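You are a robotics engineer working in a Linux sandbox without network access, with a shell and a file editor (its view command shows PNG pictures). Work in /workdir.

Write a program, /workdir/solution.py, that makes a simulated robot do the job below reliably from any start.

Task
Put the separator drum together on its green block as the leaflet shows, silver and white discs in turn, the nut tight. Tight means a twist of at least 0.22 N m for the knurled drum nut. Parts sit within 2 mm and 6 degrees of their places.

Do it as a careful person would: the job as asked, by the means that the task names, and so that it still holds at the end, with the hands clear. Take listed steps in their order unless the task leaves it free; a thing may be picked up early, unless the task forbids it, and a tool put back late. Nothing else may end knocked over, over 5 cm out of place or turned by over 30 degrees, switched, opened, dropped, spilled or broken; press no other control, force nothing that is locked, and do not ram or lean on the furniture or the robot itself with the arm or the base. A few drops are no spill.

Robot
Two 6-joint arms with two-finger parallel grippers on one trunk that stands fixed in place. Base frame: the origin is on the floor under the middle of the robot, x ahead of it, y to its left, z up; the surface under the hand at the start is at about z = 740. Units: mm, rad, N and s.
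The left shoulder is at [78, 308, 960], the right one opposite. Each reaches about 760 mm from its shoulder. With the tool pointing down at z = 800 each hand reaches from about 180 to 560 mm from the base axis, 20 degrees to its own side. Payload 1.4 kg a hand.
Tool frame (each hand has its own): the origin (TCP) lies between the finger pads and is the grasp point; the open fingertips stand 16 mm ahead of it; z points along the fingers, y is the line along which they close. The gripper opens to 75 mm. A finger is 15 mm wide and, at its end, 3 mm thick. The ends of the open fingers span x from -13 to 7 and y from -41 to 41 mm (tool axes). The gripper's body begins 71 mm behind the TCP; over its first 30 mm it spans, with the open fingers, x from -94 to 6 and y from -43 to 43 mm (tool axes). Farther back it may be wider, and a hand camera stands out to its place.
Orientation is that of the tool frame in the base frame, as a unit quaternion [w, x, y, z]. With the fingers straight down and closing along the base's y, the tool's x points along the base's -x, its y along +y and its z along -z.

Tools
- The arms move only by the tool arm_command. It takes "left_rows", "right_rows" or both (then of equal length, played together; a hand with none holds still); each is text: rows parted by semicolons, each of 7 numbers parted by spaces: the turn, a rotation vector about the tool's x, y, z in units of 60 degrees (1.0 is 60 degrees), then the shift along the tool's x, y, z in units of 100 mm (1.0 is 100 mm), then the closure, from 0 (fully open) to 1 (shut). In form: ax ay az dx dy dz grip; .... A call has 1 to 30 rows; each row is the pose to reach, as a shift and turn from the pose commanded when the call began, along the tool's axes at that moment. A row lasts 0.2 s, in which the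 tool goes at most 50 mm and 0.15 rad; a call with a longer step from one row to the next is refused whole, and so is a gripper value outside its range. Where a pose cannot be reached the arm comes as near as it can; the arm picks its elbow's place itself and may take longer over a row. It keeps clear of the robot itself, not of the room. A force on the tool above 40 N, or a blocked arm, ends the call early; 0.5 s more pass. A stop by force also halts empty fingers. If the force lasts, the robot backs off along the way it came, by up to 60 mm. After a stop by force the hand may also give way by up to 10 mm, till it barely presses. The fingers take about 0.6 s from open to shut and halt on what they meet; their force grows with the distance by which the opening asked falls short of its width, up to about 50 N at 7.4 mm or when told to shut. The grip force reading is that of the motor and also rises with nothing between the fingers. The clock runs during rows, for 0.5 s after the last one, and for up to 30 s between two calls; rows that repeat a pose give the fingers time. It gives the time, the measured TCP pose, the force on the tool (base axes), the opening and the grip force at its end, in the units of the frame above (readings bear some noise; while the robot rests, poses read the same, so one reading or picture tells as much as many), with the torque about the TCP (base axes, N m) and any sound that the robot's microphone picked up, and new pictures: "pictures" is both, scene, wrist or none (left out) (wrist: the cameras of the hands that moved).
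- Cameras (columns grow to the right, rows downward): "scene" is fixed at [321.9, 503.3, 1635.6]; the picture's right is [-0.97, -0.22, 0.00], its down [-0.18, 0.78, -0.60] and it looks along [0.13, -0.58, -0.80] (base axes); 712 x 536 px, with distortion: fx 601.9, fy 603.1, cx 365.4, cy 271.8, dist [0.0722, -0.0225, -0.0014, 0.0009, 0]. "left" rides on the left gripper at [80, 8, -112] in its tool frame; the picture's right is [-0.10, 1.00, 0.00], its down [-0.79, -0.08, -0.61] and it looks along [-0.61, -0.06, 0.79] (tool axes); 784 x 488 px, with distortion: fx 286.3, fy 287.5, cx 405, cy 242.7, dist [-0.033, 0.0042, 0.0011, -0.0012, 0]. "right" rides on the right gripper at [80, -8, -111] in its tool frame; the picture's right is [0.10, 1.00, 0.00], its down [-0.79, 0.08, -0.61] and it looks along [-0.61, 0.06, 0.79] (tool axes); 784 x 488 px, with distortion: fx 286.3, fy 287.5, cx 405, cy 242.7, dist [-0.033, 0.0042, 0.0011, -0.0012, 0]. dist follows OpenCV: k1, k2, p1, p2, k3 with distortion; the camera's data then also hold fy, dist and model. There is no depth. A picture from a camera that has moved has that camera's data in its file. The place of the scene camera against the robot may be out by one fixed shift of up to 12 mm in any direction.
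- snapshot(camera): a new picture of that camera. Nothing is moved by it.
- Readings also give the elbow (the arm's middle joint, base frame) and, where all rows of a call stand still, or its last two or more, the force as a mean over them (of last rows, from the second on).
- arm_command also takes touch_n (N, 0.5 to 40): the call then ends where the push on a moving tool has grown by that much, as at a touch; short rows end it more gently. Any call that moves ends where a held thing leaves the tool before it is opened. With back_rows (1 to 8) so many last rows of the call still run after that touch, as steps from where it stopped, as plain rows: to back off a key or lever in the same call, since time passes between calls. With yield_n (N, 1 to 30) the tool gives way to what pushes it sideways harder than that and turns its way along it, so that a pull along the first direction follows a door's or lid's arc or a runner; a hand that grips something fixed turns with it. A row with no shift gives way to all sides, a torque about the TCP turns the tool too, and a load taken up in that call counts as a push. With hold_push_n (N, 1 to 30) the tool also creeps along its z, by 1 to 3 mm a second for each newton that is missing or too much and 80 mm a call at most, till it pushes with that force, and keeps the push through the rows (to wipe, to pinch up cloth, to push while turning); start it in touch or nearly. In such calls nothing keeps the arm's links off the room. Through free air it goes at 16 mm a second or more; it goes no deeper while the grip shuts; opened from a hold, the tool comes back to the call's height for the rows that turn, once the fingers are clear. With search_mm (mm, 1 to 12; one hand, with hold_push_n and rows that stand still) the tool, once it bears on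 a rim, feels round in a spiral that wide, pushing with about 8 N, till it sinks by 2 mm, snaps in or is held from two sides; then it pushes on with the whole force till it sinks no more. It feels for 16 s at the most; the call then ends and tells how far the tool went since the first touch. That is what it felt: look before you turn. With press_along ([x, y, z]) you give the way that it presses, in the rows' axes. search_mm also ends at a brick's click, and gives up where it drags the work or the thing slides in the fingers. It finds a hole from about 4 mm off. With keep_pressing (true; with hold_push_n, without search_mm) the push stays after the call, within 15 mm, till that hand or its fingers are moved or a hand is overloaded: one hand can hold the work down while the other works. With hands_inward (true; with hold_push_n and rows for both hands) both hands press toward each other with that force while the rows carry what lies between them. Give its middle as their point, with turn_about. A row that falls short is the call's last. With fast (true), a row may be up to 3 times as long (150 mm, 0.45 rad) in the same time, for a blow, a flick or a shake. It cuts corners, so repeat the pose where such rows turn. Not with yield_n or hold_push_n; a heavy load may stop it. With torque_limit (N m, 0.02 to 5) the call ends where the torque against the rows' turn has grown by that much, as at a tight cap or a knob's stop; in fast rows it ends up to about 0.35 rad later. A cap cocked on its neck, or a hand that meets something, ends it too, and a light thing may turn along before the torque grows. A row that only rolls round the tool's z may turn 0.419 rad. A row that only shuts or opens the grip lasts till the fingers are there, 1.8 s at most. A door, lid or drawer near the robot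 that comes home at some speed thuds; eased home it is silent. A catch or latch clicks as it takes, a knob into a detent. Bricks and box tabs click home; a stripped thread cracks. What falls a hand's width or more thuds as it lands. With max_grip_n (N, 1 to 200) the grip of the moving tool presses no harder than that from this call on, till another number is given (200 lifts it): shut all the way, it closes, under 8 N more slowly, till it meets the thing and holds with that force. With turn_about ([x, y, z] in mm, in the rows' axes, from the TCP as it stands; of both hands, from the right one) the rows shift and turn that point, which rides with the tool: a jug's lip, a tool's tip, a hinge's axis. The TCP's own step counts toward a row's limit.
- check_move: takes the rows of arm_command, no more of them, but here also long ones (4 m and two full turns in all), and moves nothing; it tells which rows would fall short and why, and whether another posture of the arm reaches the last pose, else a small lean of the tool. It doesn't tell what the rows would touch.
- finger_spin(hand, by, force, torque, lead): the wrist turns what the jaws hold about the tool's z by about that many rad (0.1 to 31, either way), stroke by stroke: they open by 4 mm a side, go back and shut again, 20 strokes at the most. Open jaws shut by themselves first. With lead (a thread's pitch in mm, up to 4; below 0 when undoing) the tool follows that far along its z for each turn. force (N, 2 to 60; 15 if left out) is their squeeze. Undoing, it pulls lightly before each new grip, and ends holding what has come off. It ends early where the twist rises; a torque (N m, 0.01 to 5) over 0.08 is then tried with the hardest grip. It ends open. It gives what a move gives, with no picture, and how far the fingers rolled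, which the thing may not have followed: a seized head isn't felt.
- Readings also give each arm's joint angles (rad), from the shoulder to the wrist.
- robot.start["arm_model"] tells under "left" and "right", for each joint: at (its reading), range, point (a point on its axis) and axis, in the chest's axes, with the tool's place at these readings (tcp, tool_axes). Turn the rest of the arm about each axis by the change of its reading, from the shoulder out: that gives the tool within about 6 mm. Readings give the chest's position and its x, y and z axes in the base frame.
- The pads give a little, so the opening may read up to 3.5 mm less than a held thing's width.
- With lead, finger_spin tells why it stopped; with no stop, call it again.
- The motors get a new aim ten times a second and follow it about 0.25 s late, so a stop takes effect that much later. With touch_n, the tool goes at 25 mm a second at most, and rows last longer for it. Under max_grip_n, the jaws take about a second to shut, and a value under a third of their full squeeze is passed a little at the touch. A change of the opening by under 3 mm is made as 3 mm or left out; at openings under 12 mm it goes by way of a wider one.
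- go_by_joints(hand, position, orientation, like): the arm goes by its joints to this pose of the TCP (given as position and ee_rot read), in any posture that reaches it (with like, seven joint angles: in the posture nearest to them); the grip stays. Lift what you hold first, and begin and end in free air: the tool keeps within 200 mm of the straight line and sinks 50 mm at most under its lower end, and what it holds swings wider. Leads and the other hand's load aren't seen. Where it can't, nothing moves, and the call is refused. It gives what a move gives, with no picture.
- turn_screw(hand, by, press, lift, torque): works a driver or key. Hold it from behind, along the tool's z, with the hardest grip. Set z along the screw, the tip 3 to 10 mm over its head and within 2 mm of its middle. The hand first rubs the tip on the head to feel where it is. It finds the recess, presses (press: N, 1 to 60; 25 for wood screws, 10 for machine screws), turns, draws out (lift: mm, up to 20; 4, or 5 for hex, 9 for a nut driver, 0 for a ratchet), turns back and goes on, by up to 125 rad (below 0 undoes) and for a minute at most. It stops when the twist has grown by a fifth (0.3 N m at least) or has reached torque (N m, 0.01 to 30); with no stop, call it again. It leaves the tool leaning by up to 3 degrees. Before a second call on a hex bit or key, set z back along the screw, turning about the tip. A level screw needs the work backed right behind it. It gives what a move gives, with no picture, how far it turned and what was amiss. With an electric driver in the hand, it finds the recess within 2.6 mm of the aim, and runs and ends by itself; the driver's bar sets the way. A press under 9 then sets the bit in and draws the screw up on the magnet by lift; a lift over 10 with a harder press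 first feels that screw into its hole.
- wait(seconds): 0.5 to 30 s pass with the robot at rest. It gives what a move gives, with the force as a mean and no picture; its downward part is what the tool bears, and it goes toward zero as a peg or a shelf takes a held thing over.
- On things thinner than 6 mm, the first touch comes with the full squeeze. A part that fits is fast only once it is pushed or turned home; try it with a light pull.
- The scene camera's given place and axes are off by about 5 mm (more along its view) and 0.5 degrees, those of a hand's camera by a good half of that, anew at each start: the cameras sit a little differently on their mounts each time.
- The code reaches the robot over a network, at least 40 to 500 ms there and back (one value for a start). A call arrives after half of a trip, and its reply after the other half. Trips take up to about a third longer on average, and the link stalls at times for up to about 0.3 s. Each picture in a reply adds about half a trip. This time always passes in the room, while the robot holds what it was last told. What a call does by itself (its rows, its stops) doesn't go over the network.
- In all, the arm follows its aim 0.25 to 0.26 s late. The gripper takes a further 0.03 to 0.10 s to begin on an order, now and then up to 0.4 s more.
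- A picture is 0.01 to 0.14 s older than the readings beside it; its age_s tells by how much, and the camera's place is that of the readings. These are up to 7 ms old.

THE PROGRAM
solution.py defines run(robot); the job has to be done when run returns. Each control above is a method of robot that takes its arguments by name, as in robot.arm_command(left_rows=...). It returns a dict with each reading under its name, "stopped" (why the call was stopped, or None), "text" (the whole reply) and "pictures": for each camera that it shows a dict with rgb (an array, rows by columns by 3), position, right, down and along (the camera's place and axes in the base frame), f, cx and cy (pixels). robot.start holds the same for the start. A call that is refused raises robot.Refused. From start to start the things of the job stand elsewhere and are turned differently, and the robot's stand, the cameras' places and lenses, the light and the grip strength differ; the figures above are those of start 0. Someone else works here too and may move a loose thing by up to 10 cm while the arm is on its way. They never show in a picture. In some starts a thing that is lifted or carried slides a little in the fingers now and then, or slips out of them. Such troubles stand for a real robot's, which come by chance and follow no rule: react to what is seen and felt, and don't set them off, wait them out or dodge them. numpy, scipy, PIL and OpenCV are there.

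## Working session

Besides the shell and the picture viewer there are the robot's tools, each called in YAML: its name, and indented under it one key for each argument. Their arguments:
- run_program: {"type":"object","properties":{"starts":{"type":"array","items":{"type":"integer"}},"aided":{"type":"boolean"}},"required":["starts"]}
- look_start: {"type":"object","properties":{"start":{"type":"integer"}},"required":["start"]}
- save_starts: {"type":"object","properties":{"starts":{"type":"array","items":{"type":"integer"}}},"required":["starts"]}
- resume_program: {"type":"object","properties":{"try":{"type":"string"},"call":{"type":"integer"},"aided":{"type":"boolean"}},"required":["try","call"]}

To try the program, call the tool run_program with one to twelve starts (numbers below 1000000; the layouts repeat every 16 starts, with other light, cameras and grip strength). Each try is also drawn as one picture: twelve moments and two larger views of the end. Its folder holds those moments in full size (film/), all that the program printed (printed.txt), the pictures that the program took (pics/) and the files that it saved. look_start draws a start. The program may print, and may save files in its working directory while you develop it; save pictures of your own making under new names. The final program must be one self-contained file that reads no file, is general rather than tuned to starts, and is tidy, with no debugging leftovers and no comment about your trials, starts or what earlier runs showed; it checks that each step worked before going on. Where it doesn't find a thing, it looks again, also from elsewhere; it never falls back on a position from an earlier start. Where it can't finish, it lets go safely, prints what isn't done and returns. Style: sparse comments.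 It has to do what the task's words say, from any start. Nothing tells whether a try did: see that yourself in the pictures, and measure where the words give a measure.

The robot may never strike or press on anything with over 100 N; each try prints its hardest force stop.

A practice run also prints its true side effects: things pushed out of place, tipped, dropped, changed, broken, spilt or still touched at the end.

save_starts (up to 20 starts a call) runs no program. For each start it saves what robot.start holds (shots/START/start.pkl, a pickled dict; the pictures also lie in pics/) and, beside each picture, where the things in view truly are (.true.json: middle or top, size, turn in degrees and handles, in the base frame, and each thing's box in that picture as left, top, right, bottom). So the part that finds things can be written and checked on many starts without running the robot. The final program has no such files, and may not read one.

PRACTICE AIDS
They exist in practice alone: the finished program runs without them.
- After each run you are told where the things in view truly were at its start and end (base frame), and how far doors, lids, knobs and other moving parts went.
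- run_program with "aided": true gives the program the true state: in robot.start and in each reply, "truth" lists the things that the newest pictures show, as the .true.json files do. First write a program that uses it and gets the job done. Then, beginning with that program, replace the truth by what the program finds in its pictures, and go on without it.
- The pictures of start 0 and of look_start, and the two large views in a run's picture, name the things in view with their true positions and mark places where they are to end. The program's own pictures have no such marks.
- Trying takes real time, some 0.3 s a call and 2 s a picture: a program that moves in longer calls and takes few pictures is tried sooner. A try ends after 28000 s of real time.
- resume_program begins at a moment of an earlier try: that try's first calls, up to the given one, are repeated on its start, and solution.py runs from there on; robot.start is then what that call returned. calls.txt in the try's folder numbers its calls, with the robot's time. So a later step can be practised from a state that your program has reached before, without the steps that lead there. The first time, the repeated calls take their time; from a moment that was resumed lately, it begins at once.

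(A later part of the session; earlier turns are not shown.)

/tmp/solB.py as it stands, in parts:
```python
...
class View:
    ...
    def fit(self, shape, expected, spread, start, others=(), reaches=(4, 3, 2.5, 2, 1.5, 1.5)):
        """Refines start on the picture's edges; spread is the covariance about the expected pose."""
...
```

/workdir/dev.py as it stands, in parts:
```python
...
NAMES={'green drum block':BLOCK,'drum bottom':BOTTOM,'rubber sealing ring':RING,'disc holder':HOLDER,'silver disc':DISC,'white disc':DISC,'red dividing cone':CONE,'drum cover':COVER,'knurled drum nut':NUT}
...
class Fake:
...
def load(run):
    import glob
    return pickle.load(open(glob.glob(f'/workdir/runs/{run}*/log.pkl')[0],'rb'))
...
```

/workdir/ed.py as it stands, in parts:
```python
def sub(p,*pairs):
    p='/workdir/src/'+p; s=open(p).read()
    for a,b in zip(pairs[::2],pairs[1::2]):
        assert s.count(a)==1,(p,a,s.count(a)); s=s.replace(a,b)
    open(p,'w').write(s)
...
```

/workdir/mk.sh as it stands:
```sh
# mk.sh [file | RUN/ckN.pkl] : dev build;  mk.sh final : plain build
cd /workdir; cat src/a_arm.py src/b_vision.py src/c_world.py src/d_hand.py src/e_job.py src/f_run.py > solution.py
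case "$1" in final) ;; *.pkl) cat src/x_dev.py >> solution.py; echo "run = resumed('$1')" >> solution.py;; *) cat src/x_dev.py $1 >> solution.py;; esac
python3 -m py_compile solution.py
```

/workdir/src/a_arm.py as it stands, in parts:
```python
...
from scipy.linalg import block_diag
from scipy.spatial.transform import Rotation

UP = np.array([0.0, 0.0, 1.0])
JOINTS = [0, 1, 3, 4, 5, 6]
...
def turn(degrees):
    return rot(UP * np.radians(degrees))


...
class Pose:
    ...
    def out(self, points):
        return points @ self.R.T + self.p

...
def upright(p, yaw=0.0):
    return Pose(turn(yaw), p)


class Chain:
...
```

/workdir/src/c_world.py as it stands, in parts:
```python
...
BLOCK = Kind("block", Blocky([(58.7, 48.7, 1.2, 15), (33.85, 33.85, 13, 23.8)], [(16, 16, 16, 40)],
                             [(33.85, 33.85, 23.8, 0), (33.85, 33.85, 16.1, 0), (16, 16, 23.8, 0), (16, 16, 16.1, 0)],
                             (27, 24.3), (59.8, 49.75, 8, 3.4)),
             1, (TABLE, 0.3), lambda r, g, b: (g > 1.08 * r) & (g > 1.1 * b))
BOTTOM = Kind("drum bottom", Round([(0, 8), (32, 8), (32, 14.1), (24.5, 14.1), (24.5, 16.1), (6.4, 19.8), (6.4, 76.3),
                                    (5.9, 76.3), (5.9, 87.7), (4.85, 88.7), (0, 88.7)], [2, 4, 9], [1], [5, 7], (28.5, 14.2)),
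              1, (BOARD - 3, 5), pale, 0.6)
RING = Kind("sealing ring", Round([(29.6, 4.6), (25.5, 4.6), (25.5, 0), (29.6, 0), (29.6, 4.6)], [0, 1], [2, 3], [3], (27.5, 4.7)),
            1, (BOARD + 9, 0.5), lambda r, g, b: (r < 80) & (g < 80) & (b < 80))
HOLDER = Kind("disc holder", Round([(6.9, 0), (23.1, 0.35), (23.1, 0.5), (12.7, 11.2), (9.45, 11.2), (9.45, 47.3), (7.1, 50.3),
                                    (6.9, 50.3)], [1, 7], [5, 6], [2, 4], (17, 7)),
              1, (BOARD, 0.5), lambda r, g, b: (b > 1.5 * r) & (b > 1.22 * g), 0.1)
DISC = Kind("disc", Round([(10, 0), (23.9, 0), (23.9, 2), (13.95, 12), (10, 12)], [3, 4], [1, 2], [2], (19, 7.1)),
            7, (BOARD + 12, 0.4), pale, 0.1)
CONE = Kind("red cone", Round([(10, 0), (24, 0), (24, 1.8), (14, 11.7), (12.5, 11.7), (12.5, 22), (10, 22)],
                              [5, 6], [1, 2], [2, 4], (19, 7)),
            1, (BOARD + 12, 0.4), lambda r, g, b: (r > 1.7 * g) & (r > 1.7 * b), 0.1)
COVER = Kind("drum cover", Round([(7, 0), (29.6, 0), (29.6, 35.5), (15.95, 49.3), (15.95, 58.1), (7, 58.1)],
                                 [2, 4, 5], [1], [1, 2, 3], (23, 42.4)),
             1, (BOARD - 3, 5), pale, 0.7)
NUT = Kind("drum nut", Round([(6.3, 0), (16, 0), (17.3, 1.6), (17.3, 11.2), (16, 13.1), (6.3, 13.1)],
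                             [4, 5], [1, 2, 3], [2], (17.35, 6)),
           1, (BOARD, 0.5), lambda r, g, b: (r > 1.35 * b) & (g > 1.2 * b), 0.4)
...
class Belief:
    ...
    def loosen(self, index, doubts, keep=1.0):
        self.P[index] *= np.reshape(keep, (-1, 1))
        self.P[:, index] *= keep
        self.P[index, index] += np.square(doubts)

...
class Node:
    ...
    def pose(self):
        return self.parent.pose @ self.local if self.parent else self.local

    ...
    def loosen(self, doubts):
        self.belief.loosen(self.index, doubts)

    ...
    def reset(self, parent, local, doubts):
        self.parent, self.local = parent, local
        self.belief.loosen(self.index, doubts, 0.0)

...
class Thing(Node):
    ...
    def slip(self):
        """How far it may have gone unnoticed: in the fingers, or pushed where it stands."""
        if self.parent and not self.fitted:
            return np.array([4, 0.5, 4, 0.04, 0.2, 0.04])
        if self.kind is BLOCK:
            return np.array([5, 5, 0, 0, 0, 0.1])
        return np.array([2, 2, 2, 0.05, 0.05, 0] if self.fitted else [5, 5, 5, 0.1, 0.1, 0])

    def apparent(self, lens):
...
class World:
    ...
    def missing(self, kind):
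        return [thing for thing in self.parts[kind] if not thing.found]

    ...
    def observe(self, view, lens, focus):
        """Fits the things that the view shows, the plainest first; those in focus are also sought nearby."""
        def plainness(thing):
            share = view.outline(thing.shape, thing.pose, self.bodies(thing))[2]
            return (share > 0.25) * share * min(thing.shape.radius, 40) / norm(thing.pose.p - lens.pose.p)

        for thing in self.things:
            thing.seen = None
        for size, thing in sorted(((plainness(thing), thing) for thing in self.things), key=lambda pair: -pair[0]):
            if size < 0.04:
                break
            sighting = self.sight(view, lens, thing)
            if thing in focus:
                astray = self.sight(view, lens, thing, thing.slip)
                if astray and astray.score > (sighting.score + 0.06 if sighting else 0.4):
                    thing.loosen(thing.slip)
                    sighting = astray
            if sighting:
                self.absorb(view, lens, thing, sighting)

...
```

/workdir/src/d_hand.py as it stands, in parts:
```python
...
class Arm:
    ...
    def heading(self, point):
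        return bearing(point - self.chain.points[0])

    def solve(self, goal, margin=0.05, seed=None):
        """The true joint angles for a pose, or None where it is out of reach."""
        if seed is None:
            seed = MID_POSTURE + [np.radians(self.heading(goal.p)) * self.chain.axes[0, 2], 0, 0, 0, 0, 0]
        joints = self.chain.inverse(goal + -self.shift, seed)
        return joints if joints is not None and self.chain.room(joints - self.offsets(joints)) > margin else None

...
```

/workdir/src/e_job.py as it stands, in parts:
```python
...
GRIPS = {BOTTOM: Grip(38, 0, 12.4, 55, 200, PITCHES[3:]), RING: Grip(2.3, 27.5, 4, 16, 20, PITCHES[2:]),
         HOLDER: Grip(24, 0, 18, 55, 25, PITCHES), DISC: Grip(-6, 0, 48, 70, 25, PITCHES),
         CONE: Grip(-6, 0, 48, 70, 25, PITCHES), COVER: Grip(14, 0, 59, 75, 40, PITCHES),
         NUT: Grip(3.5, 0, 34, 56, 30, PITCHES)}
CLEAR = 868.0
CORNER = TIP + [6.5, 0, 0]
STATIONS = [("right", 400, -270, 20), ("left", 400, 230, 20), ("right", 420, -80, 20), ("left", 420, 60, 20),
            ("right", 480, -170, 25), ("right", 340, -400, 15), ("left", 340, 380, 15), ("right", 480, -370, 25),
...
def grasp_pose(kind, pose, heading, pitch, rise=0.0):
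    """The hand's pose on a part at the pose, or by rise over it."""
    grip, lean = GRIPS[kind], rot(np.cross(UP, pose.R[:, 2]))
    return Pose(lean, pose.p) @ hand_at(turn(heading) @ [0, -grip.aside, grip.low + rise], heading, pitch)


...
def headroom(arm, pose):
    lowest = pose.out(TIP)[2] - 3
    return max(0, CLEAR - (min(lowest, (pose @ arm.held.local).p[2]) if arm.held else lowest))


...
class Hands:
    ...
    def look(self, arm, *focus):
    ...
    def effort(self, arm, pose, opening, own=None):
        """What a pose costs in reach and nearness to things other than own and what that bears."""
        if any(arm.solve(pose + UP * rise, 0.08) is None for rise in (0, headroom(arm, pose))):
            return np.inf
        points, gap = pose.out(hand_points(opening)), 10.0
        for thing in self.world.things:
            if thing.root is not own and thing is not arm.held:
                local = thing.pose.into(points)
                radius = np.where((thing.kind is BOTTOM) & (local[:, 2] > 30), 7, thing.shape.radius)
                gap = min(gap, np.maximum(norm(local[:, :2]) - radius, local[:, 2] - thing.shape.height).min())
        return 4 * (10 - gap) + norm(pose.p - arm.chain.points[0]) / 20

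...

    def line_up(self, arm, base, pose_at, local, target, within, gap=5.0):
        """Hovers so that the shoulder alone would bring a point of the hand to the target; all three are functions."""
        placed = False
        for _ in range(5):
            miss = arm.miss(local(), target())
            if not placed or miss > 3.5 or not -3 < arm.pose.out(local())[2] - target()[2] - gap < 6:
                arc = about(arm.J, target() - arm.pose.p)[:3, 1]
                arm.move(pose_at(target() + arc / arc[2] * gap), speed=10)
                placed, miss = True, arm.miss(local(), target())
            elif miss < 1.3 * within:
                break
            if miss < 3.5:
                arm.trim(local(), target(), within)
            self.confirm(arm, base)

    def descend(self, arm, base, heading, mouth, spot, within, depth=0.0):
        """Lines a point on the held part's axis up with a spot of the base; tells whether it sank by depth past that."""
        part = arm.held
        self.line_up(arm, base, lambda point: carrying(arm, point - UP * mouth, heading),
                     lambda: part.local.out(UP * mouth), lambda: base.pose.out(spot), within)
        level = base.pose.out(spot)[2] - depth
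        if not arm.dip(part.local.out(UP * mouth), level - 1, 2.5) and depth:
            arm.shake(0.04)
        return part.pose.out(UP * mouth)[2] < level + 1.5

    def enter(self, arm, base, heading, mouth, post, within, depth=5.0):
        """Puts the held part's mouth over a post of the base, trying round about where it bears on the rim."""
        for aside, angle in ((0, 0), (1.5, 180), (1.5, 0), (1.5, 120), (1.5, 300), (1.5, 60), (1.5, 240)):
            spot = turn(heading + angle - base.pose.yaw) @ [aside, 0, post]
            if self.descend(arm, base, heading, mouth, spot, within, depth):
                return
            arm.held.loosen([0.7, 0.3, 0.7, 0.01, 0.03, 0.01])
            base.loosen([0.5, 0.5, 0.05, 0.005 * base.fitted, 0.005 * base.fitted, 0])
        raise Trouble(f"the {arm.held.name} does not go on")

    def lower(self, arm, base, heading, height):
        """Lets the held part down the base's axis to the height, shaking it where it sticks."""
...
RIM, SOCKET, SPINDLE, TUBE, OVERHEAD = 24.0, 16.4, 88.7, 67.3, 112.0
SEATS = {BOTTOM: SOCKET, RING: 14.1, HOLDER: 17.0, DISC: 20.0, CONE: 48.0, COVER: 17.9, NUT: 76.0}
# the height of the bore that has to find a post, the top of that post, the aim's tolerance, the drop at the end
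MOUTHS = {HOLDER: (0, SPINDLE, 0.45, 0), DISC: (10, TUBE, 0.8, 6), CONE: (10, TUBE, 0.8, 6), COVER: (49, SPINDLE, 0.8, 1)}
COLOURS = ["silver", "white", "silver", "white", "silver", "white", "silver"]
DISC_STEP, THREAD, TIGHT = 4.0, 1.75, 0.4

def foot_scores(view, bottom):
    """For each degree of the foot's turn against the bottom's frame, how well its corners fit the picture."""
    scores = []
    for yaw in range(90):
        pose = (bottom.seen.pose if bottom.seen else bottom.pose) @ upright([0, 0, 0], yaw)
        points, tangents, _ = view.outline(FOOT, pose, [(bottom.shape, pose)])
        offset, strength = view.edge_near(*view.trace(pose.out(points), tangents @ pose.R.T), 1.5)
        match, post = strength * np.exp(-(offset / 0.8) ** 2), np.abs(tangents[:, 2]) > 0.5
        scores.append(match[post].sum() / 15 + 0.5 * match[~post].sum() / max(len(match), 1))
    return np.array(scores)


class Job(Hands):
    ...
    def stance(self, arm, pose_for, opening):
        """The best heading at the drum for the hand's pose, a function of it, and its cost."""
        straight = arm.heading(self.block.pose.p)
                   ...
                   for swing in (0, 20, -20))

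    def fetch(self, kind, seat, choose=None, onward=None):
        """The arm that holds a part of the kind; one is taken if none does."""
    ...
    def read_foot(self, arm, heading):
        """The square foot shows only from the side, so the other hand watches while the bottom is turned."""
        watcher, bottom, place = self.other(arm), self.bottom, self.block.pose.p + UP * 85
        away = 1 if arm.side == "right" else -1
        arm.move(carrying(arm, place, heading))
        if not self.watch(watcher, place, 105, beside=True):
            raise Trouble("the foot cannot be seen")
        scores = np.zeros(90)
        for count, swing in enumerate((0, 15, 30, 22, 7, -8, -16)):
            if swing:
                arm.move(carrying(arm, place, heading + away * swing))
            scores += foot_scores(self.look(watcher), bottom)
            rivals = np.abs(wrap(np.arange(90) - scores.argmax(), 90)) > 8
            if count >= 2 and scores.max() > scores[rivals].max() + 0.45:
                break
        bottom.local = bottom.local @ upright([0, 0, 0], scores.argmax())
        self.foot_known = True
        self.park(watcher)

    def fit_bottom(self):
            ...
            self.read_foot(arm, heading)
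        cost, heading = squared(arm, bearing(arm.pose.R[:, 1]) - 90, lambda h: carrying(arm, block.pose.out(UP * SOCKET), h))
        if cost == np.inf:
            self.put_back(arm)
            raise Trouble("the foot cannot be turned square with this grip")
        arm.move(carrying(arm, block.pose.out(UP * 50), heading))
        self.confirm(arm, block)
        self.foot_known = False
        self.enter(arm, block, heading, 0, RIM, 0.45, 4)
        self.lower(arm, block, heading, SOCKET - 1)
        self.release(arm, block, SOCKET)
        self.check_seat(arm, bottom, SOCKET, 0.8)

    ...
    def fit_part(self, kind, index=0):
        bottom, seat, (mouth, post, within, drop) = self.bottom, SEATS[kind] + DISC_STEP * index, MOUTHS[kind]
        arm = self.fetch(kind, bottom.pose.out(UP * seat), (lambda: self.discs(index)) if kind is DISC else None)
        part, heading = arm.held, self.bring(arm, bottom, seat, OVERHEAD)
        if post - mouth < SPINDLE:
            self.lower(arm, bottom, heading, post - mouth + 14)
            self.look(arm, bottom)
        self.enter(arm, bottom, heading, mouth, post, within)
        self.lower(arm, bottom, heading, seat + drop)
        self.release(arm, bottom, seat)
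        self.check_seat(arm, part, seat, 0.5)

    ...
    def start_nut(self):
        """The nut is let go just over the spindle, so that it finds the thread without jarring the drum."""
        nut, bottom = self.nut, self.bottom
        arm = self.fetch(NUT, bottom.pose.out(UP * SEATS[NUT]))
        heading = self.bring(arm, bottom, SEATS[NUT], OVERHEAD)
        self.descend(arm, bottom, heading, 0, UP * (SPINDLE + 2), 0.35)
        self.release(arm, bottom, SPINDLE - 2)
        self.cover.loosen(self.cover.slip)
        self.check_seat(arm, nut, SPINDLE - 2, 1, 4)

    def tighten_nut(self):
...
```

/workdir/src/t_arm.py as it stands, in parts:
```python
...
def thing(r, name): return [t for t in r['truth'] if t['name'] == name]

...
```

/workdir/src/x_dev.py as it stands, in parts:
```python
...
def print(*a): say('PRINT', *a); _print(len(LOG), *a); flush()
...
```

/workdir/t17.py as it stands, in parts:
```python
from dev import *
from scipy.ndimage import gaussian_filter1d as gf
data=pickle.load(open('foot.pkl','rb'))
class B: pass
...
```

View /workdir/v/a.png

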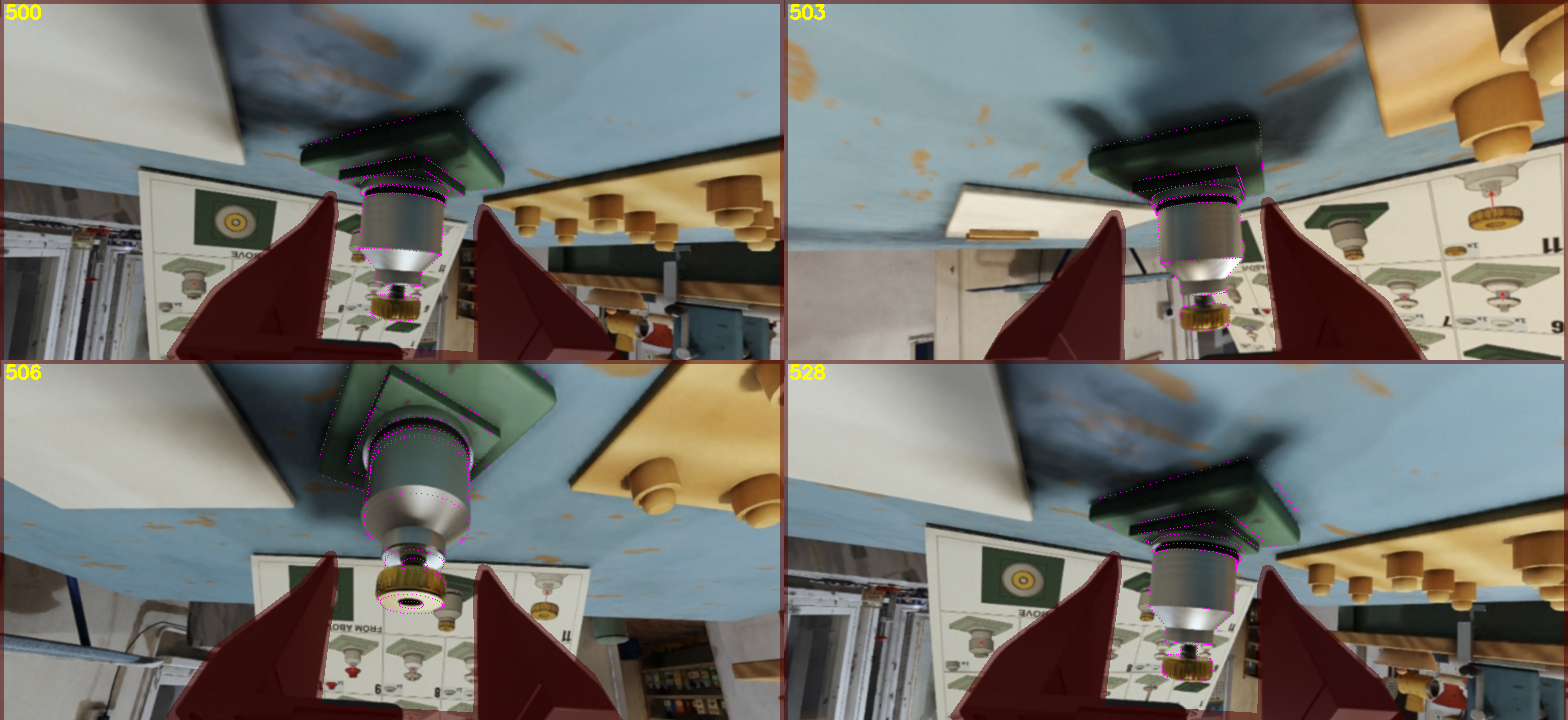

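```bash
cd /workdir && cat > t18.py <<'E'
from dev import *
import re
rows=[]
for run in ('029_start6','030_start1','031_start26','031_start27'):
    L,S=load(run)
    for l in open(f'runs/{run}/events.txt'):
        m=re.match(r'\s*(\d+) move (\w) .* err \[(.*)\] lag \[(.*)\]',l)
        if m:
            n=int(m[1]); side='left' if m[2]=='l' else 'right'; q=np.array(L[n-1][2][side+'_joint angles'])[JOINTS]
            rows.append((q[2],*np.array(m[3].split(),float),*np.array(m[4].split(),float),n,q[3]))
    del L,S
R=np.array(rows)
for lo,hi in zip([0,.4,.45,.5,.55,.6,.65,.7,.8,.9,1,1.2],[.4,.45,.5,.55,.6,.65,.7,.8,.9,1,1.2,3]):
    r=R[(R[:,0]>=lo)&(R[:,0]<hi)]
    if len(r): print(lo,hi,len(r),'err rms',np.sqrt((r[:,1:4]**2).mean(0)),'max',np.abs(r[:,3]).max(),'lag2',r[:,8].min(),r[:,8].max(),'lag3',r[:,9].min(),r[:,9].max(),'lag4',r[:,10].min(),r[:,10].max())
L,S=load('031_start26')
for n in range(456,499): 
    r=L[n-1][2]; print(n,np.array(r['right_joint angles'])[JOINTS].round(3).tolist(),np.array(r['right_force']).round(0), [x for x in r['text'].split('\n') if 'allow' in x][:1] if n in (459,466) else '') if n%3==0 or n in (459,466) else 0
print(Chain(L[0][2],'right').limits)
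E
OMP_NUM_THREADS=1 timeout 300 python3 t18.py
```

```text
0.4 0.45 1 err rms [0.  0.9 0. ] max 0.0 lag2 -9.0 -9.0 lag3 40.0 40.0 lag4 -24.0 -24.0
0.45 0.5 3 err rms [ 0.83  0.9  14.62] max 18.3 lag2 -33.0 30.0 lag3 -28.0 30.0 lag4 -10.0 21.0
0.5 0.55 2 err rms [1.14 1.84 1.79] max 2.4 lag2 20.0 31.0 lag3 -27.0 -15.0 lag4 16.0 17.0
0.55 0.6 7 err rms [1.56 1.41 6.84] max 10.8 lag2 -54.0 38.0 lag3 -68.0 32.0 lag4 -34.0 40.0
0.6 0.65 3 err rms [0.35 0.86 1.39] max 2.4 lag2 -40.0 26.0 lag3 -16.0 14.0 lag4 -15.0 15.0
0.65 0.7 3 err rms [0.29 1.07 1.82] max 3.0 lag2 -54.0 35.0 lag3 -39.0 40.0 lag4 -34.0 28.0
0.7 0.8 16 err rms [1.27 0.91 2.89] max 5.3 lag2 -51.0 32.0 lag3 -36.0 37.0 lag4 -40.0 28.0
0.8 0.9 51 err rms [0.74 0.78 2.35] max 7.8 lag2 -52.0 33.0 lag3 -40.0 29.0 lag4 -28.0 25.0
0.9 1 47 err rms [0.86 0.77 1.96] max 8.7 lag2 -46.0 34.0 lag3 -32.0 26.0 lag4 -30.0 27.0
1 1.2 170 err rms [0.93 0.98 1.57] max 4.8 lag2 -47.0 37.0 lag3 -34.0 30.0 lag4 -32.0 27.0
1.2 3 517 err rms [1.15 0.73 1.56] max 5.6 lag2 -48.0 29.0 lag3 -34.0 28.0 lag4 -36.0 31.0
456 [0.335, 0.665, 1.712, 0.328, 1.559, -0.017] [ 0. -1. -7.] 
459 [0.693, 1.112, 0.576, 1.002, 1.548, -0.012] [10.  9. -0.] ["right joints allow a turn about the tool's z of: [2.094, -2.094]"]
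462 [0.696, 1.115, 0.531, 1.025, 1.543, -0.014] [-10.  -8.  -3.] 
465 [0.698, 1.115, 0.503, 1.045, 1.545, -0.014] [-10.  -9.  -4.] 
466 [0.703, 1.11, 0.59, 0.997, 1.557, -0.014] [ 6.  3. -2.] ["right joints allow a turn about the tool's z of: [2.094, -2.094]"]
468 [0.702, 1.112, 0.583, 0.995, 1.562, -0.014] [ -9. -10.  -4.] 
471 [0.702, 1.114, 0.497, 1.04, 1.562, -0.014] [-12. -10.  -3.] 
474 [0.7, 1.133, 0.312, 1.152, 1.56, -0.014] [-4. -4.  0.] 
477 [0.7, 1.133, 0.325, 1.175, 1.56, -0.014] [-3. -3. -1.] 
480 [0.698, 1.115, 0.565, 1.002, 1.553, -0.014] [-11.  -9.  -3.] 
483 [0.7, 1.115, 0.497, 1.047, 1.553, -0.014] [-10.  -8.  -2.] 
486 [0.7, 1.133, 0.358, 1.136, 1.553, -0.014] [-8. -7. -2.] 
489 [0.7, 1.138, 0.278, 1.201, 1.553, -0.014] [-0. -1. -1.] 
492 [0.7, 1.11, 0.564, 1.005, 1.552, -0.019] [-6. -5. -2.] 
495 [0.702, 1.15, 0.524, 1.025, 1.552, -0.019] [-1. -2.  0.] 
498 [0.7, 1.166, 0.48, 1.051, 1.552, -0.019] [ 4.  3. -0.] 
[[-2.58  3.02]
 [-1.54  2.06]
 [ 0.03  3.05]
 [-1.54  1.54]
 [ 0.03  3.11]
 [-2.06  2.06]]
```

```bash
cd /workdir && cp -r src old/src_ctx6 && cat > e5.py <<'E'
from ed import *
sub('e_job.py',
'''        if any(arm.solve(pose + UP * rise, 0.08) is None for rise in (0, headroom(arm, pose))):
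            return np.inf
''','''        postures = [arm.solve(pose + UP * rise, 0.08) for rise in (0, headroom(arm, pose))]
        if any(joints is None for joints in postures):
            return np.inf
        stretch = sum(max(0, BENT - joints[2]) for joints in postures)
''',
'''        return 4 * (10 - gap) + norm''','''        return 4 * (10 - gap) + 50 * stretch + norm''',
'''CLEAR = 868.0
''','''CLEAR = 868.0
BENT = 0.9  # with a straighter elbow the arm no longer follows fine moves
''',
'''def foot_scores''','''def foot_scores''',
'''tangents @ pose.R.T), 1.5)
        match, post = strength * np.exp(-(offset / 0.8) ** 2)''','''tangents @ pose.R.T), 2)
        match, post = strength * np.exp(-(offset / 1.2) ** 2)''',
'''    return np.array(scores)
''','''    return gaussian_filter1d(scores, 1.5, mode="wrap")
''',
'''            if count >= 2 and''','''            if count >= 3 and''',
'''lambda: base.pose.out(spot), within)
''','''lambda: base.pose.out(spot), within, max(depth, 5))
''',
'''within, gap=5.0):''','''within, gap):''',
'''    def enter(self, arm, base, heading, mouth, post, within, depth=5.0):
        """Puts the held part's mouth over a post of the base, trying round about where it bears on the rim."""
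        for aside, angle in ((0, 0), (1.5, 180), (1.5, 0), (1.5, 120), (1.5, 300), (1.5, 60), (1.5, 240)):
            spot = turn(heading + angle - base.pose.yaw) @ [aside, 0, post]
            if self.descend(arm, base, heading, mouth, spot, within, depth):
''','''    def enter(self, arm, base, heading, mouth, post, within, depth, twists=(0,)):
        """Puts the held part's mouth over a post of the base, trying round about where it bears on the rim."""
        tries = [(0, 0, twist) for twist in twists] + [(1.5, angle, 0) for angle in (180, 0, 120, 300, 60, 240)]
        for aside, angle, twist in tries:
            spot = turn(heading + angle - base.pose.yaw) @ [aside, 0, post]
            if self.descend(arm, base, heading + twist, mouth, spot, within, depth):
''',
'''RIM, 0.45, 4)''','''RIM, 0.45, 4, (0, 4, -4))''',
'''# the height of the bore that has to find a post, the top of that post, the aim's tolerance, the drop at the end
MOUTHS = {HOLDER: (0, SPINDLE, 0.45, 0), DISC: (10, TUBE, 0.8, 6), CONE: (10, TUBE, 0.8, 6), COVER: (49, SPINDLE, 0.8, 1)}
''','''# a part's height mouth has to pass the drum's height post, aimed to within, and go on by depth; it is let go over its seat by drop
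Fit = namedtuple("Fit", "mouth post within depth drop")
FITS = {HOLDER: Fit(0, SPINDLE, 0.45, 5, 0), DISC: Fit(10, TUBE, 0.8, 5, 6), CONE: Fit(10, TUBE, 0.8, 5, 6),
        COVER: Fit(25, 69, 0.8, 12, 1)}
''',
'''        bottom, seat, (mouth, post, within, drop) = self.bottom, SEATS[kind] + DISC_STEP * index, MOUTHS[kind]
''','''        bottom, seat, fit = self.bottom, SEATS[kind] + DISC_STEP * index, FITS[kind]
''',
'''        if post - mouth < SPINDLE:
            self.lower(arm, bottom, heading, post - mouth + 14)
            self.look(arm, bottom)
        self.enter(arm, bottom, heading, mouth, post, within)
        self.lower(arm, bottom, heading, seat + drop)
''','''        if fit.post < SPINDLE:
            self.lower(arm, bottom, heading, fit.post - fit.mouth + fit.depth + 9)
            self.look(arm, bottom)
        self.enter(arm, bottom, heading, fit.mouth, fit.post, fit.within, fit.depth)
        self.lower(arm, bottom, heading, seat + fit.drop)
''',
'''        self.cover.loosen(self.cover.slip)
''','''        self.cover.loosen([2, 2, 2, 0.05, 0.05, 0])
''')
sub('a_arm.py','''from scipy.spatial''','''from scipy.ndimage import gaussian_filter1d
from scipy.spatial''')
sub('c_world.py','''        if self.parent and not self.fitted:
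            return np.array([4, 0.5, 4, 0.04, 0.2, 0.04])
        if self.kind is BLOCK:
            return np.array([5, 5, 0, 0, 0, 0.1])
        return np.array([2, 2, 2, 0.05, 0.05, 0] if self.fitted else [5, 5, 5, 0.1, 0.1, 0])
''','''        if self.parent:
            return np.array([4, 0.5, 4, 0.04, 0.2, 0.04])
        return np.array([5, 5, 0, 0, 0, 0.1] if self.kind is BLOCK else [5, 5, 5, 0.1, 0.1, 0])
''','''            if thing in focus:
''','''            if thing in focus and not thing.fitted:
''','''those in focus are also sought nearby''','''loose ones in focus are also sought nearby''')
E
python3 e5.py; cat ed.py; ls shots/0 shots/0/pics 2>/dev/null; python3 -c "
import json,glob
d=json.load(open(glob.glob('shots/0/pics/*scene*.true.json')[0])); print(type(d), (d if isinstance(d,list) else list(d.items()))[:2])" | cut -c1-900
```

```text
def sub(p,*pairs):
    p='/workdir/src/'+p; s=open(p).read()
    for a,b in zip(pairs[::2],pairs[1::2]):
        assert s.count(a)==1,(p,a,s.count(a)); s=s.replace(a,b)
    open(p,'w').write(s)
def between(p,start,end,new):
    p='/workdir/src/'+p; s=open(p).read(); assert s.count(start)==1,(start,s.count(start)); i=s.index(start); j=s.index(end,i) if end else len(s)
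    open(p,'w').write(s[:i]+new+s[j:])
shots/0:
pics
start.pkl

shots/0/pics:
000_left.json
000_left.png
000_left.true.json
000_right.json
000_right.png
000_right.true.json
000_scene.json
000_scene.png
000_scene.true.json
<class 'dict'> [('time_s', 0.0), ('things', [{'name': 'green drum block', 'centre': [454.0, -79.0, 752.0], 'size': [120.0, 100.0, 24.0], 'yaw': -158.0, 'tilt': 0, 'foot_top_z': [740.0, 764.0], 'box': [334, 270, 408, 326]}, {'name': 'drum bottom', 'centre': [556.0, -270.0, 794.0], 'size': [64.0, 64.0, 89.0], 'yaw': -19.0, 'tilt': 0, 'foot_top_z': [750.0, 839.0], 'box': [326, 176, 357, 221]}, {'name': 'rubber sealing ring', 'centre': [431.0, -356.0, 761.0], 'size': [59.0, 59.0, 4.0], 'yaw': 1.0, 'tilt': 0, 'foot_top_z': [759.0, 763.0], 'box': [396, 176, 426, 198]}, {'name': 'disc holder', 'centre': [525.0, -354.0, 775.0], 'size': [46.0, 44.0, 50.0], 'yaw': 1.0, 'tilt': 0, 'foot_top_z': [750.0, 800.0], 'box': [355, 163, 377, 192]}, {'name': 'silver disc', 'centre': [377.0, 134.0, 768.0], 'size': [48.0, 47.0, 12.0], 'yaw': 2.0, 'tilt': 0, 'foot_top_z': [762.0, 774.0], 'box': [373, 398, 404, 
```

```bash
cd /workdir && cat > t19.py <<'E'
from dev import *
import glob
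class Stop(Exception): pass
def setup(n):
    J=Job(Fake(pickle.load(open(f'shots/{n}/start.pkl','rb')))); T=[]
    for f in glob.glob(f'shots/{n}/pics/*.true.json'):
        for t in json.load(open(f))['things']:
            if t['name'] in NAMES and not any(u['centre']==t['centre'] for u in T): T.append(t)
    for t in T:
        th=J.world.missing(NAMES[t['name']])[0]; th.found=True; th.local=upright([*t['centre'][:2],t['foot_top_z'][0]],t['yaw'])
    return J
def elbow(arm,pose): 
    q=arm.solve(pose+UP*headroom(arm,pose),0); return q[2] if q is not None else 0
if __name__=='__main__':
  for n in map(int,sys.argv[1:]):
    J=setup(n); out=[]; b=J.block.pose
    def ap(arm,thing,heading,pitch):
        seat=b.out(UP*(SOCKET+SEATS[thing.kind])); c,h=J.stance(arm,lambda h:grasp_pose(thing.kind,upright(seat),h,pitch),GRIPS[thing.kind].gape)
        out.append('%s %s%d %.2f/%.2f'%(thing.name.split()[-1][:3],arm.side[0],pitch,elbow(arm,grasp_pose(thing.kind,thing.pose,heading,pitch)),elbow(arm,grasp_pose(thing.kind,upright(seat+UP*70),h,pitch)))); raise Stop(thing)
    J.approach=ap; J.find=lambda k:0
    for kind in (BOTTOM,RING,HOLDER,DISC,CONE,COVER,NUT):
        if not J.world.parts[kind][0].found: continue
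        try: J.fetch(kind,b.out(UP*(SOCKET+SEATS[kind]*(kind is not BOTTOM))),lambda:[t for t in J.world.parts[kind] if t.found])
        except Stop as e:
            th=e.args[0]; th.reset(J.block if kind is BOTTOM else J.bottom,upright(UP*SEATS[kind]),np.ones(6))
        except Trouble as e: out.append(str(e))
    J.centre_ring=lambda:0
    def tr(arm,goal,*a):
        out.append('TIGHT %s pitch %.0f'%(arm.side[0],180-goal.tilt)); raise Stop
    J.travel=tr; ch=cheapest
    def cheapest(o,e):
        r=ch(o,e); out.append('swing %s %.2f'%(r[-1],elbow(r[0],grasp_pose(NUT,J.nut.pose,r[0].heading(J.nut.pose.p)+r[2],r[1])))); return r
    try: J.tighten_nut()
    except Stop: pass
    cheapest=ch
    print(n,' | '.join(out),flush=True)
E
OMP_NUM_THREADS=1 timeout 500 python3 t19.py 0 1 2 3 4 5 6 7 8 9 10 11 12 13 14 15
```

```text
0 bot r30 1.50/1.73 | rin r25 1.99/1.62 | hol r20 1.38/1.48 | dis r20 1.31/1.48 | con l25 1.77/0.93 | cov r20 2.07/1.48 | nut r20 1.64/1.38 | TIGHT r pitch 20
1 bot r30 1.66/1.77 | rin r25 1.94/1.65 | hol r20 1.29/1.52 | dis l20 2.15/0.94 | con l20 1.68/0.94 | cov r20 2.09/1.52 | nut r20 1.47/1.42 | TIGHT r pitch 20
2 bot r30 1.25/1.20 | rin r25 1.91/1.01 | hol r25 1.42/1.02 | dis l20 2.10/1.52 | con l20 1.71/1.52 | cov r25 1.72/1.02 | nut r25 1.56/0.88 | TIGHT l pitch 20
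3 bot r30 1.33/0.86 | rin r30 2.02/0.89 | hol r30 1.57/0.90 | dis l20 2.17/1.31 | con l20 1.85/1.31 | cov l20 1.06/1.31 | nut r30 1.70/0.74 | TIGHT l pitch 20
4 bot r30 1.01/1.30 | rin r25 1.70/1.13 | hol r20 0.84/0.91 | dis r20 0.94/0.91 | con l40 1.99/0.99 | cov r20 1.76/0.91 | nut r20 1.14/0.74 | TIGHT r pitch 25
5 bot r30 1.57/1.28 | rin r25 1.95/1.11 | hol r20 1.87/0.88 | dis l25 2.18/0.87 | con l25 1.74/0.87 | cov r20 1.77/0.88 | nut r20 1.30/0.70 | TIGHT r pitch 25
6 bot l45 0.94/1.58 | rin r25 1.72/1.25 | hol r20 0.88/1.06 | dis l25 1.93/0.87 | con l25 1.53/0.87 | cov r20 1.53/1.06 | nut r20 1.22/0.91 | TIGHT r pitch 20
7 bot r30 1.59/1.73 | rin r25 1.94/1.62 | hol r20 1.29/1.48 | dis r20 1.10/1.48 | con l25 1.79/0.89 | cov r20 1.84/1.48 | nut r20 1.57/1.38 | TIGHT r pitch 20
8 bot r30 1.54/1.27 | rin r25 1.96/1.10 | hol r20 1.32/0.87 | dis l30 2.40/0.98 | con l30 2.06/0.98 | cov r20 1.91/0.87 | nut r20 1.55/0.68 | TIGHT r pitch 25
9 bot r30 1.68/1.66 | rin r25 1.94/1.54 | hol r20 1.29/1.40 | dis r20 1.20/1.40 | con l25 1.78/0.91 | cov r20 2.01/1.40 | nut r20 1.57/1.29 | TIGHT r pitch 20
10 bot l35 0.99/1.62 | rin r35 2.13/1.08 | hol r35 1.71/1.08 | dis l20 2.02/1.17 | con l20 1.66/1.17 | cov r35 2.17/1.08 | nut r35 1.82/0.96 | TIGHT l pitch 20
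11 bot r30 1.57/1.55 | rin r25 1.89/1.42 | hol r20 1.23/1.26 | dis r20 1.26/1.26 | con l40 2.01/0.94 | cov r20 2.21/1.26 | nut r20 1.36/1.14 | TIGHT r pitch 20
12 bot r30 1.53/1.20 | rin r25 1.94/1.01 | hol r25 1.46/1.02 | dis l25 2.25/0.92 | con l25 1.95/0.92 | cov r25 2.00/1.02 | nut r25 1.67/0.87 | TIGHT r pitch 30
13 bot r30 1.42/1.88 | rin r25 1.94/1.78 | hol r20 1.29/1.66 | dis r20 1.11/1.66 | con l25 1.86/0.89 | cov r20 0.84/1.66 | nut r20 1.90/1.56 | TIGHT r pitch 20
14 bot r30 1.05/1.62 | rin r25 1.70/1.50 | hol r20 0.84/1.35 | dis l30 2.23/1.07 | con l30 1.77/1.07 | cov r20 1.97/1.35 | nut r20 1.45/1.24 | TIGHT r pitch 20
15 bot r30 1.54/1.32 | rin r25 1.96/1.16 | hol r20 1.32/0.94 | dis l30 2.14/1.07 | con l30 1.75/1.07 | cov r20 2.02/0.94 | nut r20 1.55/0.78 | TIGHT r pitch 25
```

```bash
cd /workdir && sed -i 's/J.travel=tr; ch=cheapest/import dev; J.travel=tr; ch=dev.cheapest/; s/    def cheapest(o,e):/    def c2(o,e):/; s/    try: J.tighten_nut()/    dev.cheapest=c2\n    try: J.tighten_nut()/; s/    cheapest=ch/    dev.cheapest=ch/' t19.py && OMP_NUM_THREADS=1 timeout 500 python3 t19.py 0 2 3 4 5 6 8 10 11 12 15 | sed -E 's/ bot .*swing/ swing/'
```

```text
0 swing 45 1.39 | TIGHT r pitch 20
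2 swing 45 1.43 | TIGHT l pitch 20
3 swing 45 1.20 | TIGHT l pitch 20
4 swing 45 0.93 | TIGHT r pitch 25
5 swing 45 0.91 | TIGHT r pitch 25
6 swing 45 0.91 | TIGHT r pitch 20
8 swing 45 0.89 | TIGHT r pitch 25
10 swing 45 1.04 | TIGHT l pitch 20
11 swing 45 1.14 | TIGHT r pitch 20
12 swing 45 0.96 | TIGHT r pitch 30
15 swing 45 0.96 | TIGHT r pitch 25
```

```bash
cd /workdir && for r in 030_start1 031_start26 031_start27; do grep CHECKPOINT runs/$r/events.txt | awk '{printf "%s:%s ", $4, $6}'; echo; ls -l --time-style=full-iso runs/$r | awk '{print $7, $9}' | sed -n '2,40p' | sort | sed -n '1p;$p'; done
```

```text
0:0 35:105 79:217 103:285 103:285 139:393 167:474 192:547 216:609 239:675 272:809 298:882 320:940 344:1047 389:1149 
00:00:00.000000000 calls.txt
17:24:43.869643206 film
0:0 39:117 99:270 134:370 134:370 169:467 195:544 219:619 241:685 265:750 296:891 318:956 340:1018 428:2504 497:2654 
00:00:00.000000000 calls.txt
18:41:50.525786257 film
0:0 149:422 188:519 214:598 214:598 252:729 275:799 303:890 327:970 349:1038 379:1150 403:1237 428:1322 428:1322 468:1464 495:1533 
00:00:00.000000000 calls.txt
18:25:39.949756247 film
```

```bash
cd /workdir && sh mk.sh
```

```text
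(no output)
```

run_program:
  starts: [18,19,20,28]
  aided: true

```text
start 18: the program ran to its end; ended at 162 s after 64 calls; force stops 0; side effects: none; picture: runs/032_start18/film.png
truly, at the start (base frame, mm): green drum block middle [445.0, 75.0, 752.0], turned -101.0 degrees; drum bottom middle [535.0, -56.0, 794.0], turned -30.0 degrees; rubber sealing ring middle [443.0, -210.0, 761.0], turned 0.0 degrees; disc holder middle [537.0, -210.0, 775.0], turned 0.0 degrees; silver disc middle [401.0, 306.0, 768.0], turned 18.0 degrees; white disc middle [426.0, 230.0, 768.0], turned 18.0 degrees; silver disc middle [447.0, 405.0, 768.0], turned 18.0 degrees; white disc middle [542.0, 352.0, 768.0], turned 18.0 degrees; silver disc middle [567.0, 276.0, 768.0], turned 18.0 degrees; white disc middle [496.0, 253.0, 768.0], turned 18.0 degrees; silver disc middle [376.0, 382.0, 768.0], turned 18.0 degrees; red dividing cone middle [471.0, 329.0, 773.0], turned 18.0 degrees; drum cover middle [439.0, -88.0, 779.0], turned 0.0 degrees; knurled drum nut middle [497.0, -148.0, 756.0], turned 0.0 degrees; peg board middle [471.0, 329.0, 760.0], turned 18.0 degrees; white drying board middle [485.0, -150.0, 749.0], turned 0.0 degrees
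truly, at the end (base frame, mm): green drum block middle [445.0, 75.0, 752.0], turned -101.0 degrees; drum bottom middle [445.0, 75.0, 800.0], turned -10.0 degrees; rubber sealing ring middle [443.0, -210.0, 761.0], turned 0.0 degrees; disc holder middle [537.0, -210.0, 775.0], turned 0.0 degrees; silver disc middle [401.0, 306.0, 768.0], turned 18.0 degrees; white disc middle [426.0, 230.0, 768.0], turned 18.0 degrees; silver disc middle [447.0, 405.0, 768.0], turned 18.0 degrees; white disc middle [542.0, 352.0, 768.0], turned 18.0 degrees; silver disc middle [567.0, 276.0, 768.0], turned 18.0 degrees; white disc middle [496.0, 253.0, 768.0], turned 18.0 degrees; silver disc middle [376.0, 382.0, 768.0], turned 18.0 degrees; red dividing cone middle [471.0, 329.0, 773.0], turned 18.0 degrees; drum cover middle [439.0, -88.0, 779.0], turned 0.0 degrees; knurled drum nut middle [497.0, -148.0, 756.0], turned 0.0 degrees; peg board middle [471.0, 329.0, 760.0], turned 18.0 degrees; white drying board middle [485.0, -150.0, 749.0], turned 0.0 degrees
44 the right hand fell short; trying again
49 the drum bottom is not where it was; trying again
53 the right hand fell short; trying again
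55 the right hand fell short; trying again
57 the right hand fell short; trying again
59 the right hand fell short; trying again
61 the right hand fell short; trying again
63 the right hand fell short
63 Not done: drum bottom, sealing ring, disc holder, silver disc 1, white disc 2, silver disc 3, white disc 4, silver disc 5, white disc 6, silver disc 7, red cone, drum cover, drum nut, tightening

start 19: the program ran to its end; ended at 1116 s after 471 calls; force stops 0; side effects: none; picture: runs/032_start19/film.png
truly, at the start (base frame, mm): green drum block middle [486.0, 83.0, 752.0], turned 11.0 degrees; drum bottom middle [537.0, -84.0, 794.0], turned 12.0 degrees; rubber sealing ring middle [443.0, -210.0, 761.0], turned 0.0 degrees; disc holder middle [537.0, -210.0, 775.0], turned 0.0 degrees; silver disc middle [370.0, 302.0, 768.0], turned -3.0 degrees; white disc middle [366.0, 222.0, 768.0], turned -3.0 degrees; silver disc middle [449.0, 377.0, 768.0], turned -3.0 degrees; white disc middle [518.0, 293.0, 768.0], turned -3.0 degrees; silver disc middle [513.0, 213.0, 768.0], turned -3.0 degrees; white disc middle [439.0, 218.0, 768.0], turned -3.0 degrees; silver disc middle [375.0, 382.0, 768.0], turned -3.0 degrees; red dividing cone middle [444.0, 298.0, 773.0], turned -3.0 degrees; drum cover middle [391.0, -88.0, 779.0], turned 95.0 degrees; knurled drum nut middle [497.0, -148.0, 756.0], turned 0.0 degrees; peg board middle [444.0, 298.0, 760.0], turned -3.0 degrees; white drying board middle [485.0, -150.0, 749.0], turned 0.0 degrees
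truly, at the end (base frame, mm): green drum block middle [486.0, 83.0, 752.0], turned 11.0 degrees; drum bottom middle [486.0, 83.0, 800.0], turned 9.0 degrees; rubber sealing ring middle [486.0, 83.0, 772.0], turned 33.0 degrees; drum cover middle [486.0, 83.0, 803.0], turned 110.0 degrees; knurled drum nut middle [486.0, 83.0, 839.0], turned -26.0 degrees; peg board middle [444.0, 298.0, 760.0], turned -3.0 degrees; white drying board middle [485.0, -150.0, 749.0], turned 0.0 degrees
471 The drum is together and its nut is tight.

start 20: the program ran to its end; ended at 1438 s after 462 calls; force stops 0; side effects: none; picture: runs/032_start20/film.png
truly, at the start (base frame, mm): green drum block middle [537.0, -83.0, 752.0], turned 153.0 degrees; drum bottom middle [617.0, -224.0, 794.0], turned 176.0 degrees; rubber sealing ring middle [493.0, -360.0, 761.0], turned 0.0 degrees; disc holder middle [587.0, -360.0, 775.0], turned 0.0 degrees; silver disc middle [417.0, 163.0, 768.0], turned -2.0 degrees; white disc middle [414.0, 83.0, 768.0], turned -2.0 degrees; silver disc middle [493.0, 240.0, 768.0], turned -2.0 degrees; white disc middle [564.0, 158.0, 768.0], turned -2.0 degrees; silver disc middle [562.0, 78.0, 768.0], turned -2.0 degrees; white disc middle [488.0, 80.0, 768.0], turned -2.0 degrees; silver disc middle [420.0, 243.0, 768.0], turned -2.0 degrees; red dividing cone middle [491.0, 160.0, 773.0], turned -2.0 degrees; drum cover middle [461.0, -273.0, 779.0], turned 178.0 degrees; knurled drum nut middle [560.0, -307.0, 756.0], turned -175.0 degrees; peg board middle [491.0, 160.0, 760.0], turned -2.0 degrees; noodle machine crank middle [624.0, 644.0, 927.0], turned to 0.0 degrees (shut 0.0, open 360.0)
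truly, at the end (base frame, mm): green drum block middle [537.0, -83.0, 752.0], turned 153.0 degrees; drum bottom middle [536.0, -83.0, 800.0], turned 154.0 degrees; rubber sealing ring middle [493.0, -360.0, 761.0], turned 0.0 degrees; disc holder middle [587.0, -360.0, 775.0], turned 0.0 degrees; silver disc middle [417.0, 163.0, 768.0], turned -2.0 degrees; white disc middle [414.0, 83.0, 768.0], turned -2.0 degrees; silver disc middle [493.0, 240.0, 768.0], turned -2.0 degrees; white disc middle [564.0, 158.0, 768.0], turned -2.0 degrees; silver disc middle [562.0, 78.0, 768.0], turned -2.0 degrees; white disc middle [488.0, 80.0, 768.0], turned -2.0 degrees; silver disc middle [420.0, 243.0, 768.0], turned -2.0 degrees; red dividing cone middle [491.0, 160.0, 773.0], turned -2.0 degrees; drum cover middle [461.0, -273.0, 779.0], turned 178.0 degrees; knurled drum nut middle [560.0, -307.0, 756.0], turned -175.0 degrees; white drying board middle [535.0, -300.0, 749.0], turned 0.0 degrees; peg board middle [491.0, 160.0, 760.0], turned -2.0 degrees
truly, parts that move: noodle machine crank turns from 0 (shut) to 360 (open) degrees: 0 at the start, 0 to 0 on the way, 0 at the end
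35 the right hand fell short; trying again
39 the drum bottom is not where it was; trying again
111 a drum bottom is nowhere to be seen; trying again
181 a drum bottom is nowhere to be seen; trying again
251 a drum bottom is nowhere to be seen; trying again
321 a drum bottom is nowhere to be seen; trying again
391 a drum bottom is nowhere to be seen; trying again
461 a drum bottom is nowhere to be seen
461 Not done: drum bottom, sealing ring, disc holder, silver disc 1, white disc 2, silver disc 3, white disc 4, silver disc 5, white disc 6, silver disc 7, red cone, drum cover, drum nut, tightening

start 28: the program ran to its end; ended at 1351 s after 472 calls; force stops 0; side effects: none; picture: runs/032_start28/film.png
truly, at the start (base frame, mm): green drum block middle [512.0, -9.0, 752.0], turned -93.0 degrees; drum bottom middle [535.0, -170.0, 794.0], turned 14.0 degrees; rubber sealing ring middle [446.0, -300.0, 761.0], turned 2.0 degrees; disc holder middle [540.0, -296.0, 775.0], turned 2.0 degrees; silver disc middle [367.0, 244.0, 768.0], turned -18.0 degrees; white disc middle [343.0, 168.0, 768.0], turned -18.0 degrees; silver disc middle [462.0, 297.0, 768.0], turned -18.0 degrees; white disc middle [508.0, 198.0, 768.0], turned -18.0 degrees; silver disc middle [483.0, 122.0, 768.0], turned -18.0 degrees; white disc middle [413.0, 145.0, 768.0], turned -18.0 degrees; silver disc middle [392.0, 320.0, 768.0], turned -18.0 degrees; red dividing cone middle [438.0, 221.0, 773.0], turned -18.0 degrees; drum cover middle [420.0, -199.0, 779.0], turned -7.0 degrees; knurled drum nut middle [498.0, -236.0, 756.0], turned 2.0 degrees; peg board middle [438.0, 221.0, 760.0], turned -18.0 degrees; white drying board middle [486.0, -238.0,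 749.0], turned 2.0 degrees
truly, at the end (base frame, mm): green drum block middle [512.0, -9.0, 752.0], turned -93.0 degrees; drum bottom middle [512.0, -9.0, 800.0], turned -2.0 degrees; rubber sealing ring middle [446.0, -300.0, 761.0], turned 2.0 degrees; disc holder middle [540.0, -296.0, 775.0], turned 2.0 degrees; silver disc middle [367.0, 244.0, 768.0], turned -18.0 degrees; white disc middle [343.0, 168.0, 768.0], turned -18.0 degrees; silver disc middle [462.0, 297.0, 768.0], turned -18.0 degrees; white disc middle [508.0, 198.0, 768.0], turned -18.0 degrees; silver disc middle [483.0, 122.0, 768.0], turned -18.0 degrees; white disc middle [413.0, 145.0, 768.0], turned -18.0 degrees; silver disc middle [392.0, 320.0, 768.0], turned -18.0 degrees; red dividing cone middle [438.0, 221.0, 773.0], turned -18.0 degrees; drum cover middle [420.0, -199.0, 779.0], turned -7.0 degrees; knurled drum nut middle [498.0, -236.0, 756.0], turned 2.0 degrees; peg board middle [438.0, 221.0, 760.0], turned -18.0 degrees; white drying board middle [486.0, -238.0, 749.0], turned 2.0 degrees
truly, parts that move: noodle machine crank turns from 0 (shut) to 360 (open) degrees: 0 at the start, 0 to 0 on the way, 0 at the end
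34 the right hand fell short; trying again
38 the drum bottom is not where it was; trying again
111 a drum bottom is nowhere to be seen; trying again
183 a drum bottom is nowhere to be seen; trying again
255 a drum bottom is nowhere to be seen; trying again
327 a drum bottom is nowhere to be seen; trying again
399 a drum bottom is nowhere to be seen; trying again
471 a drum bottom is nowhere to be seen
471 Not done: drum bottom, sealing ring, disc holder, silver disc 1, white disc 2, silver disc 3, white disc 4, silver disc 5, white disc 6, silver disc 7, red cone, drum cover, drum nut, tightening
```

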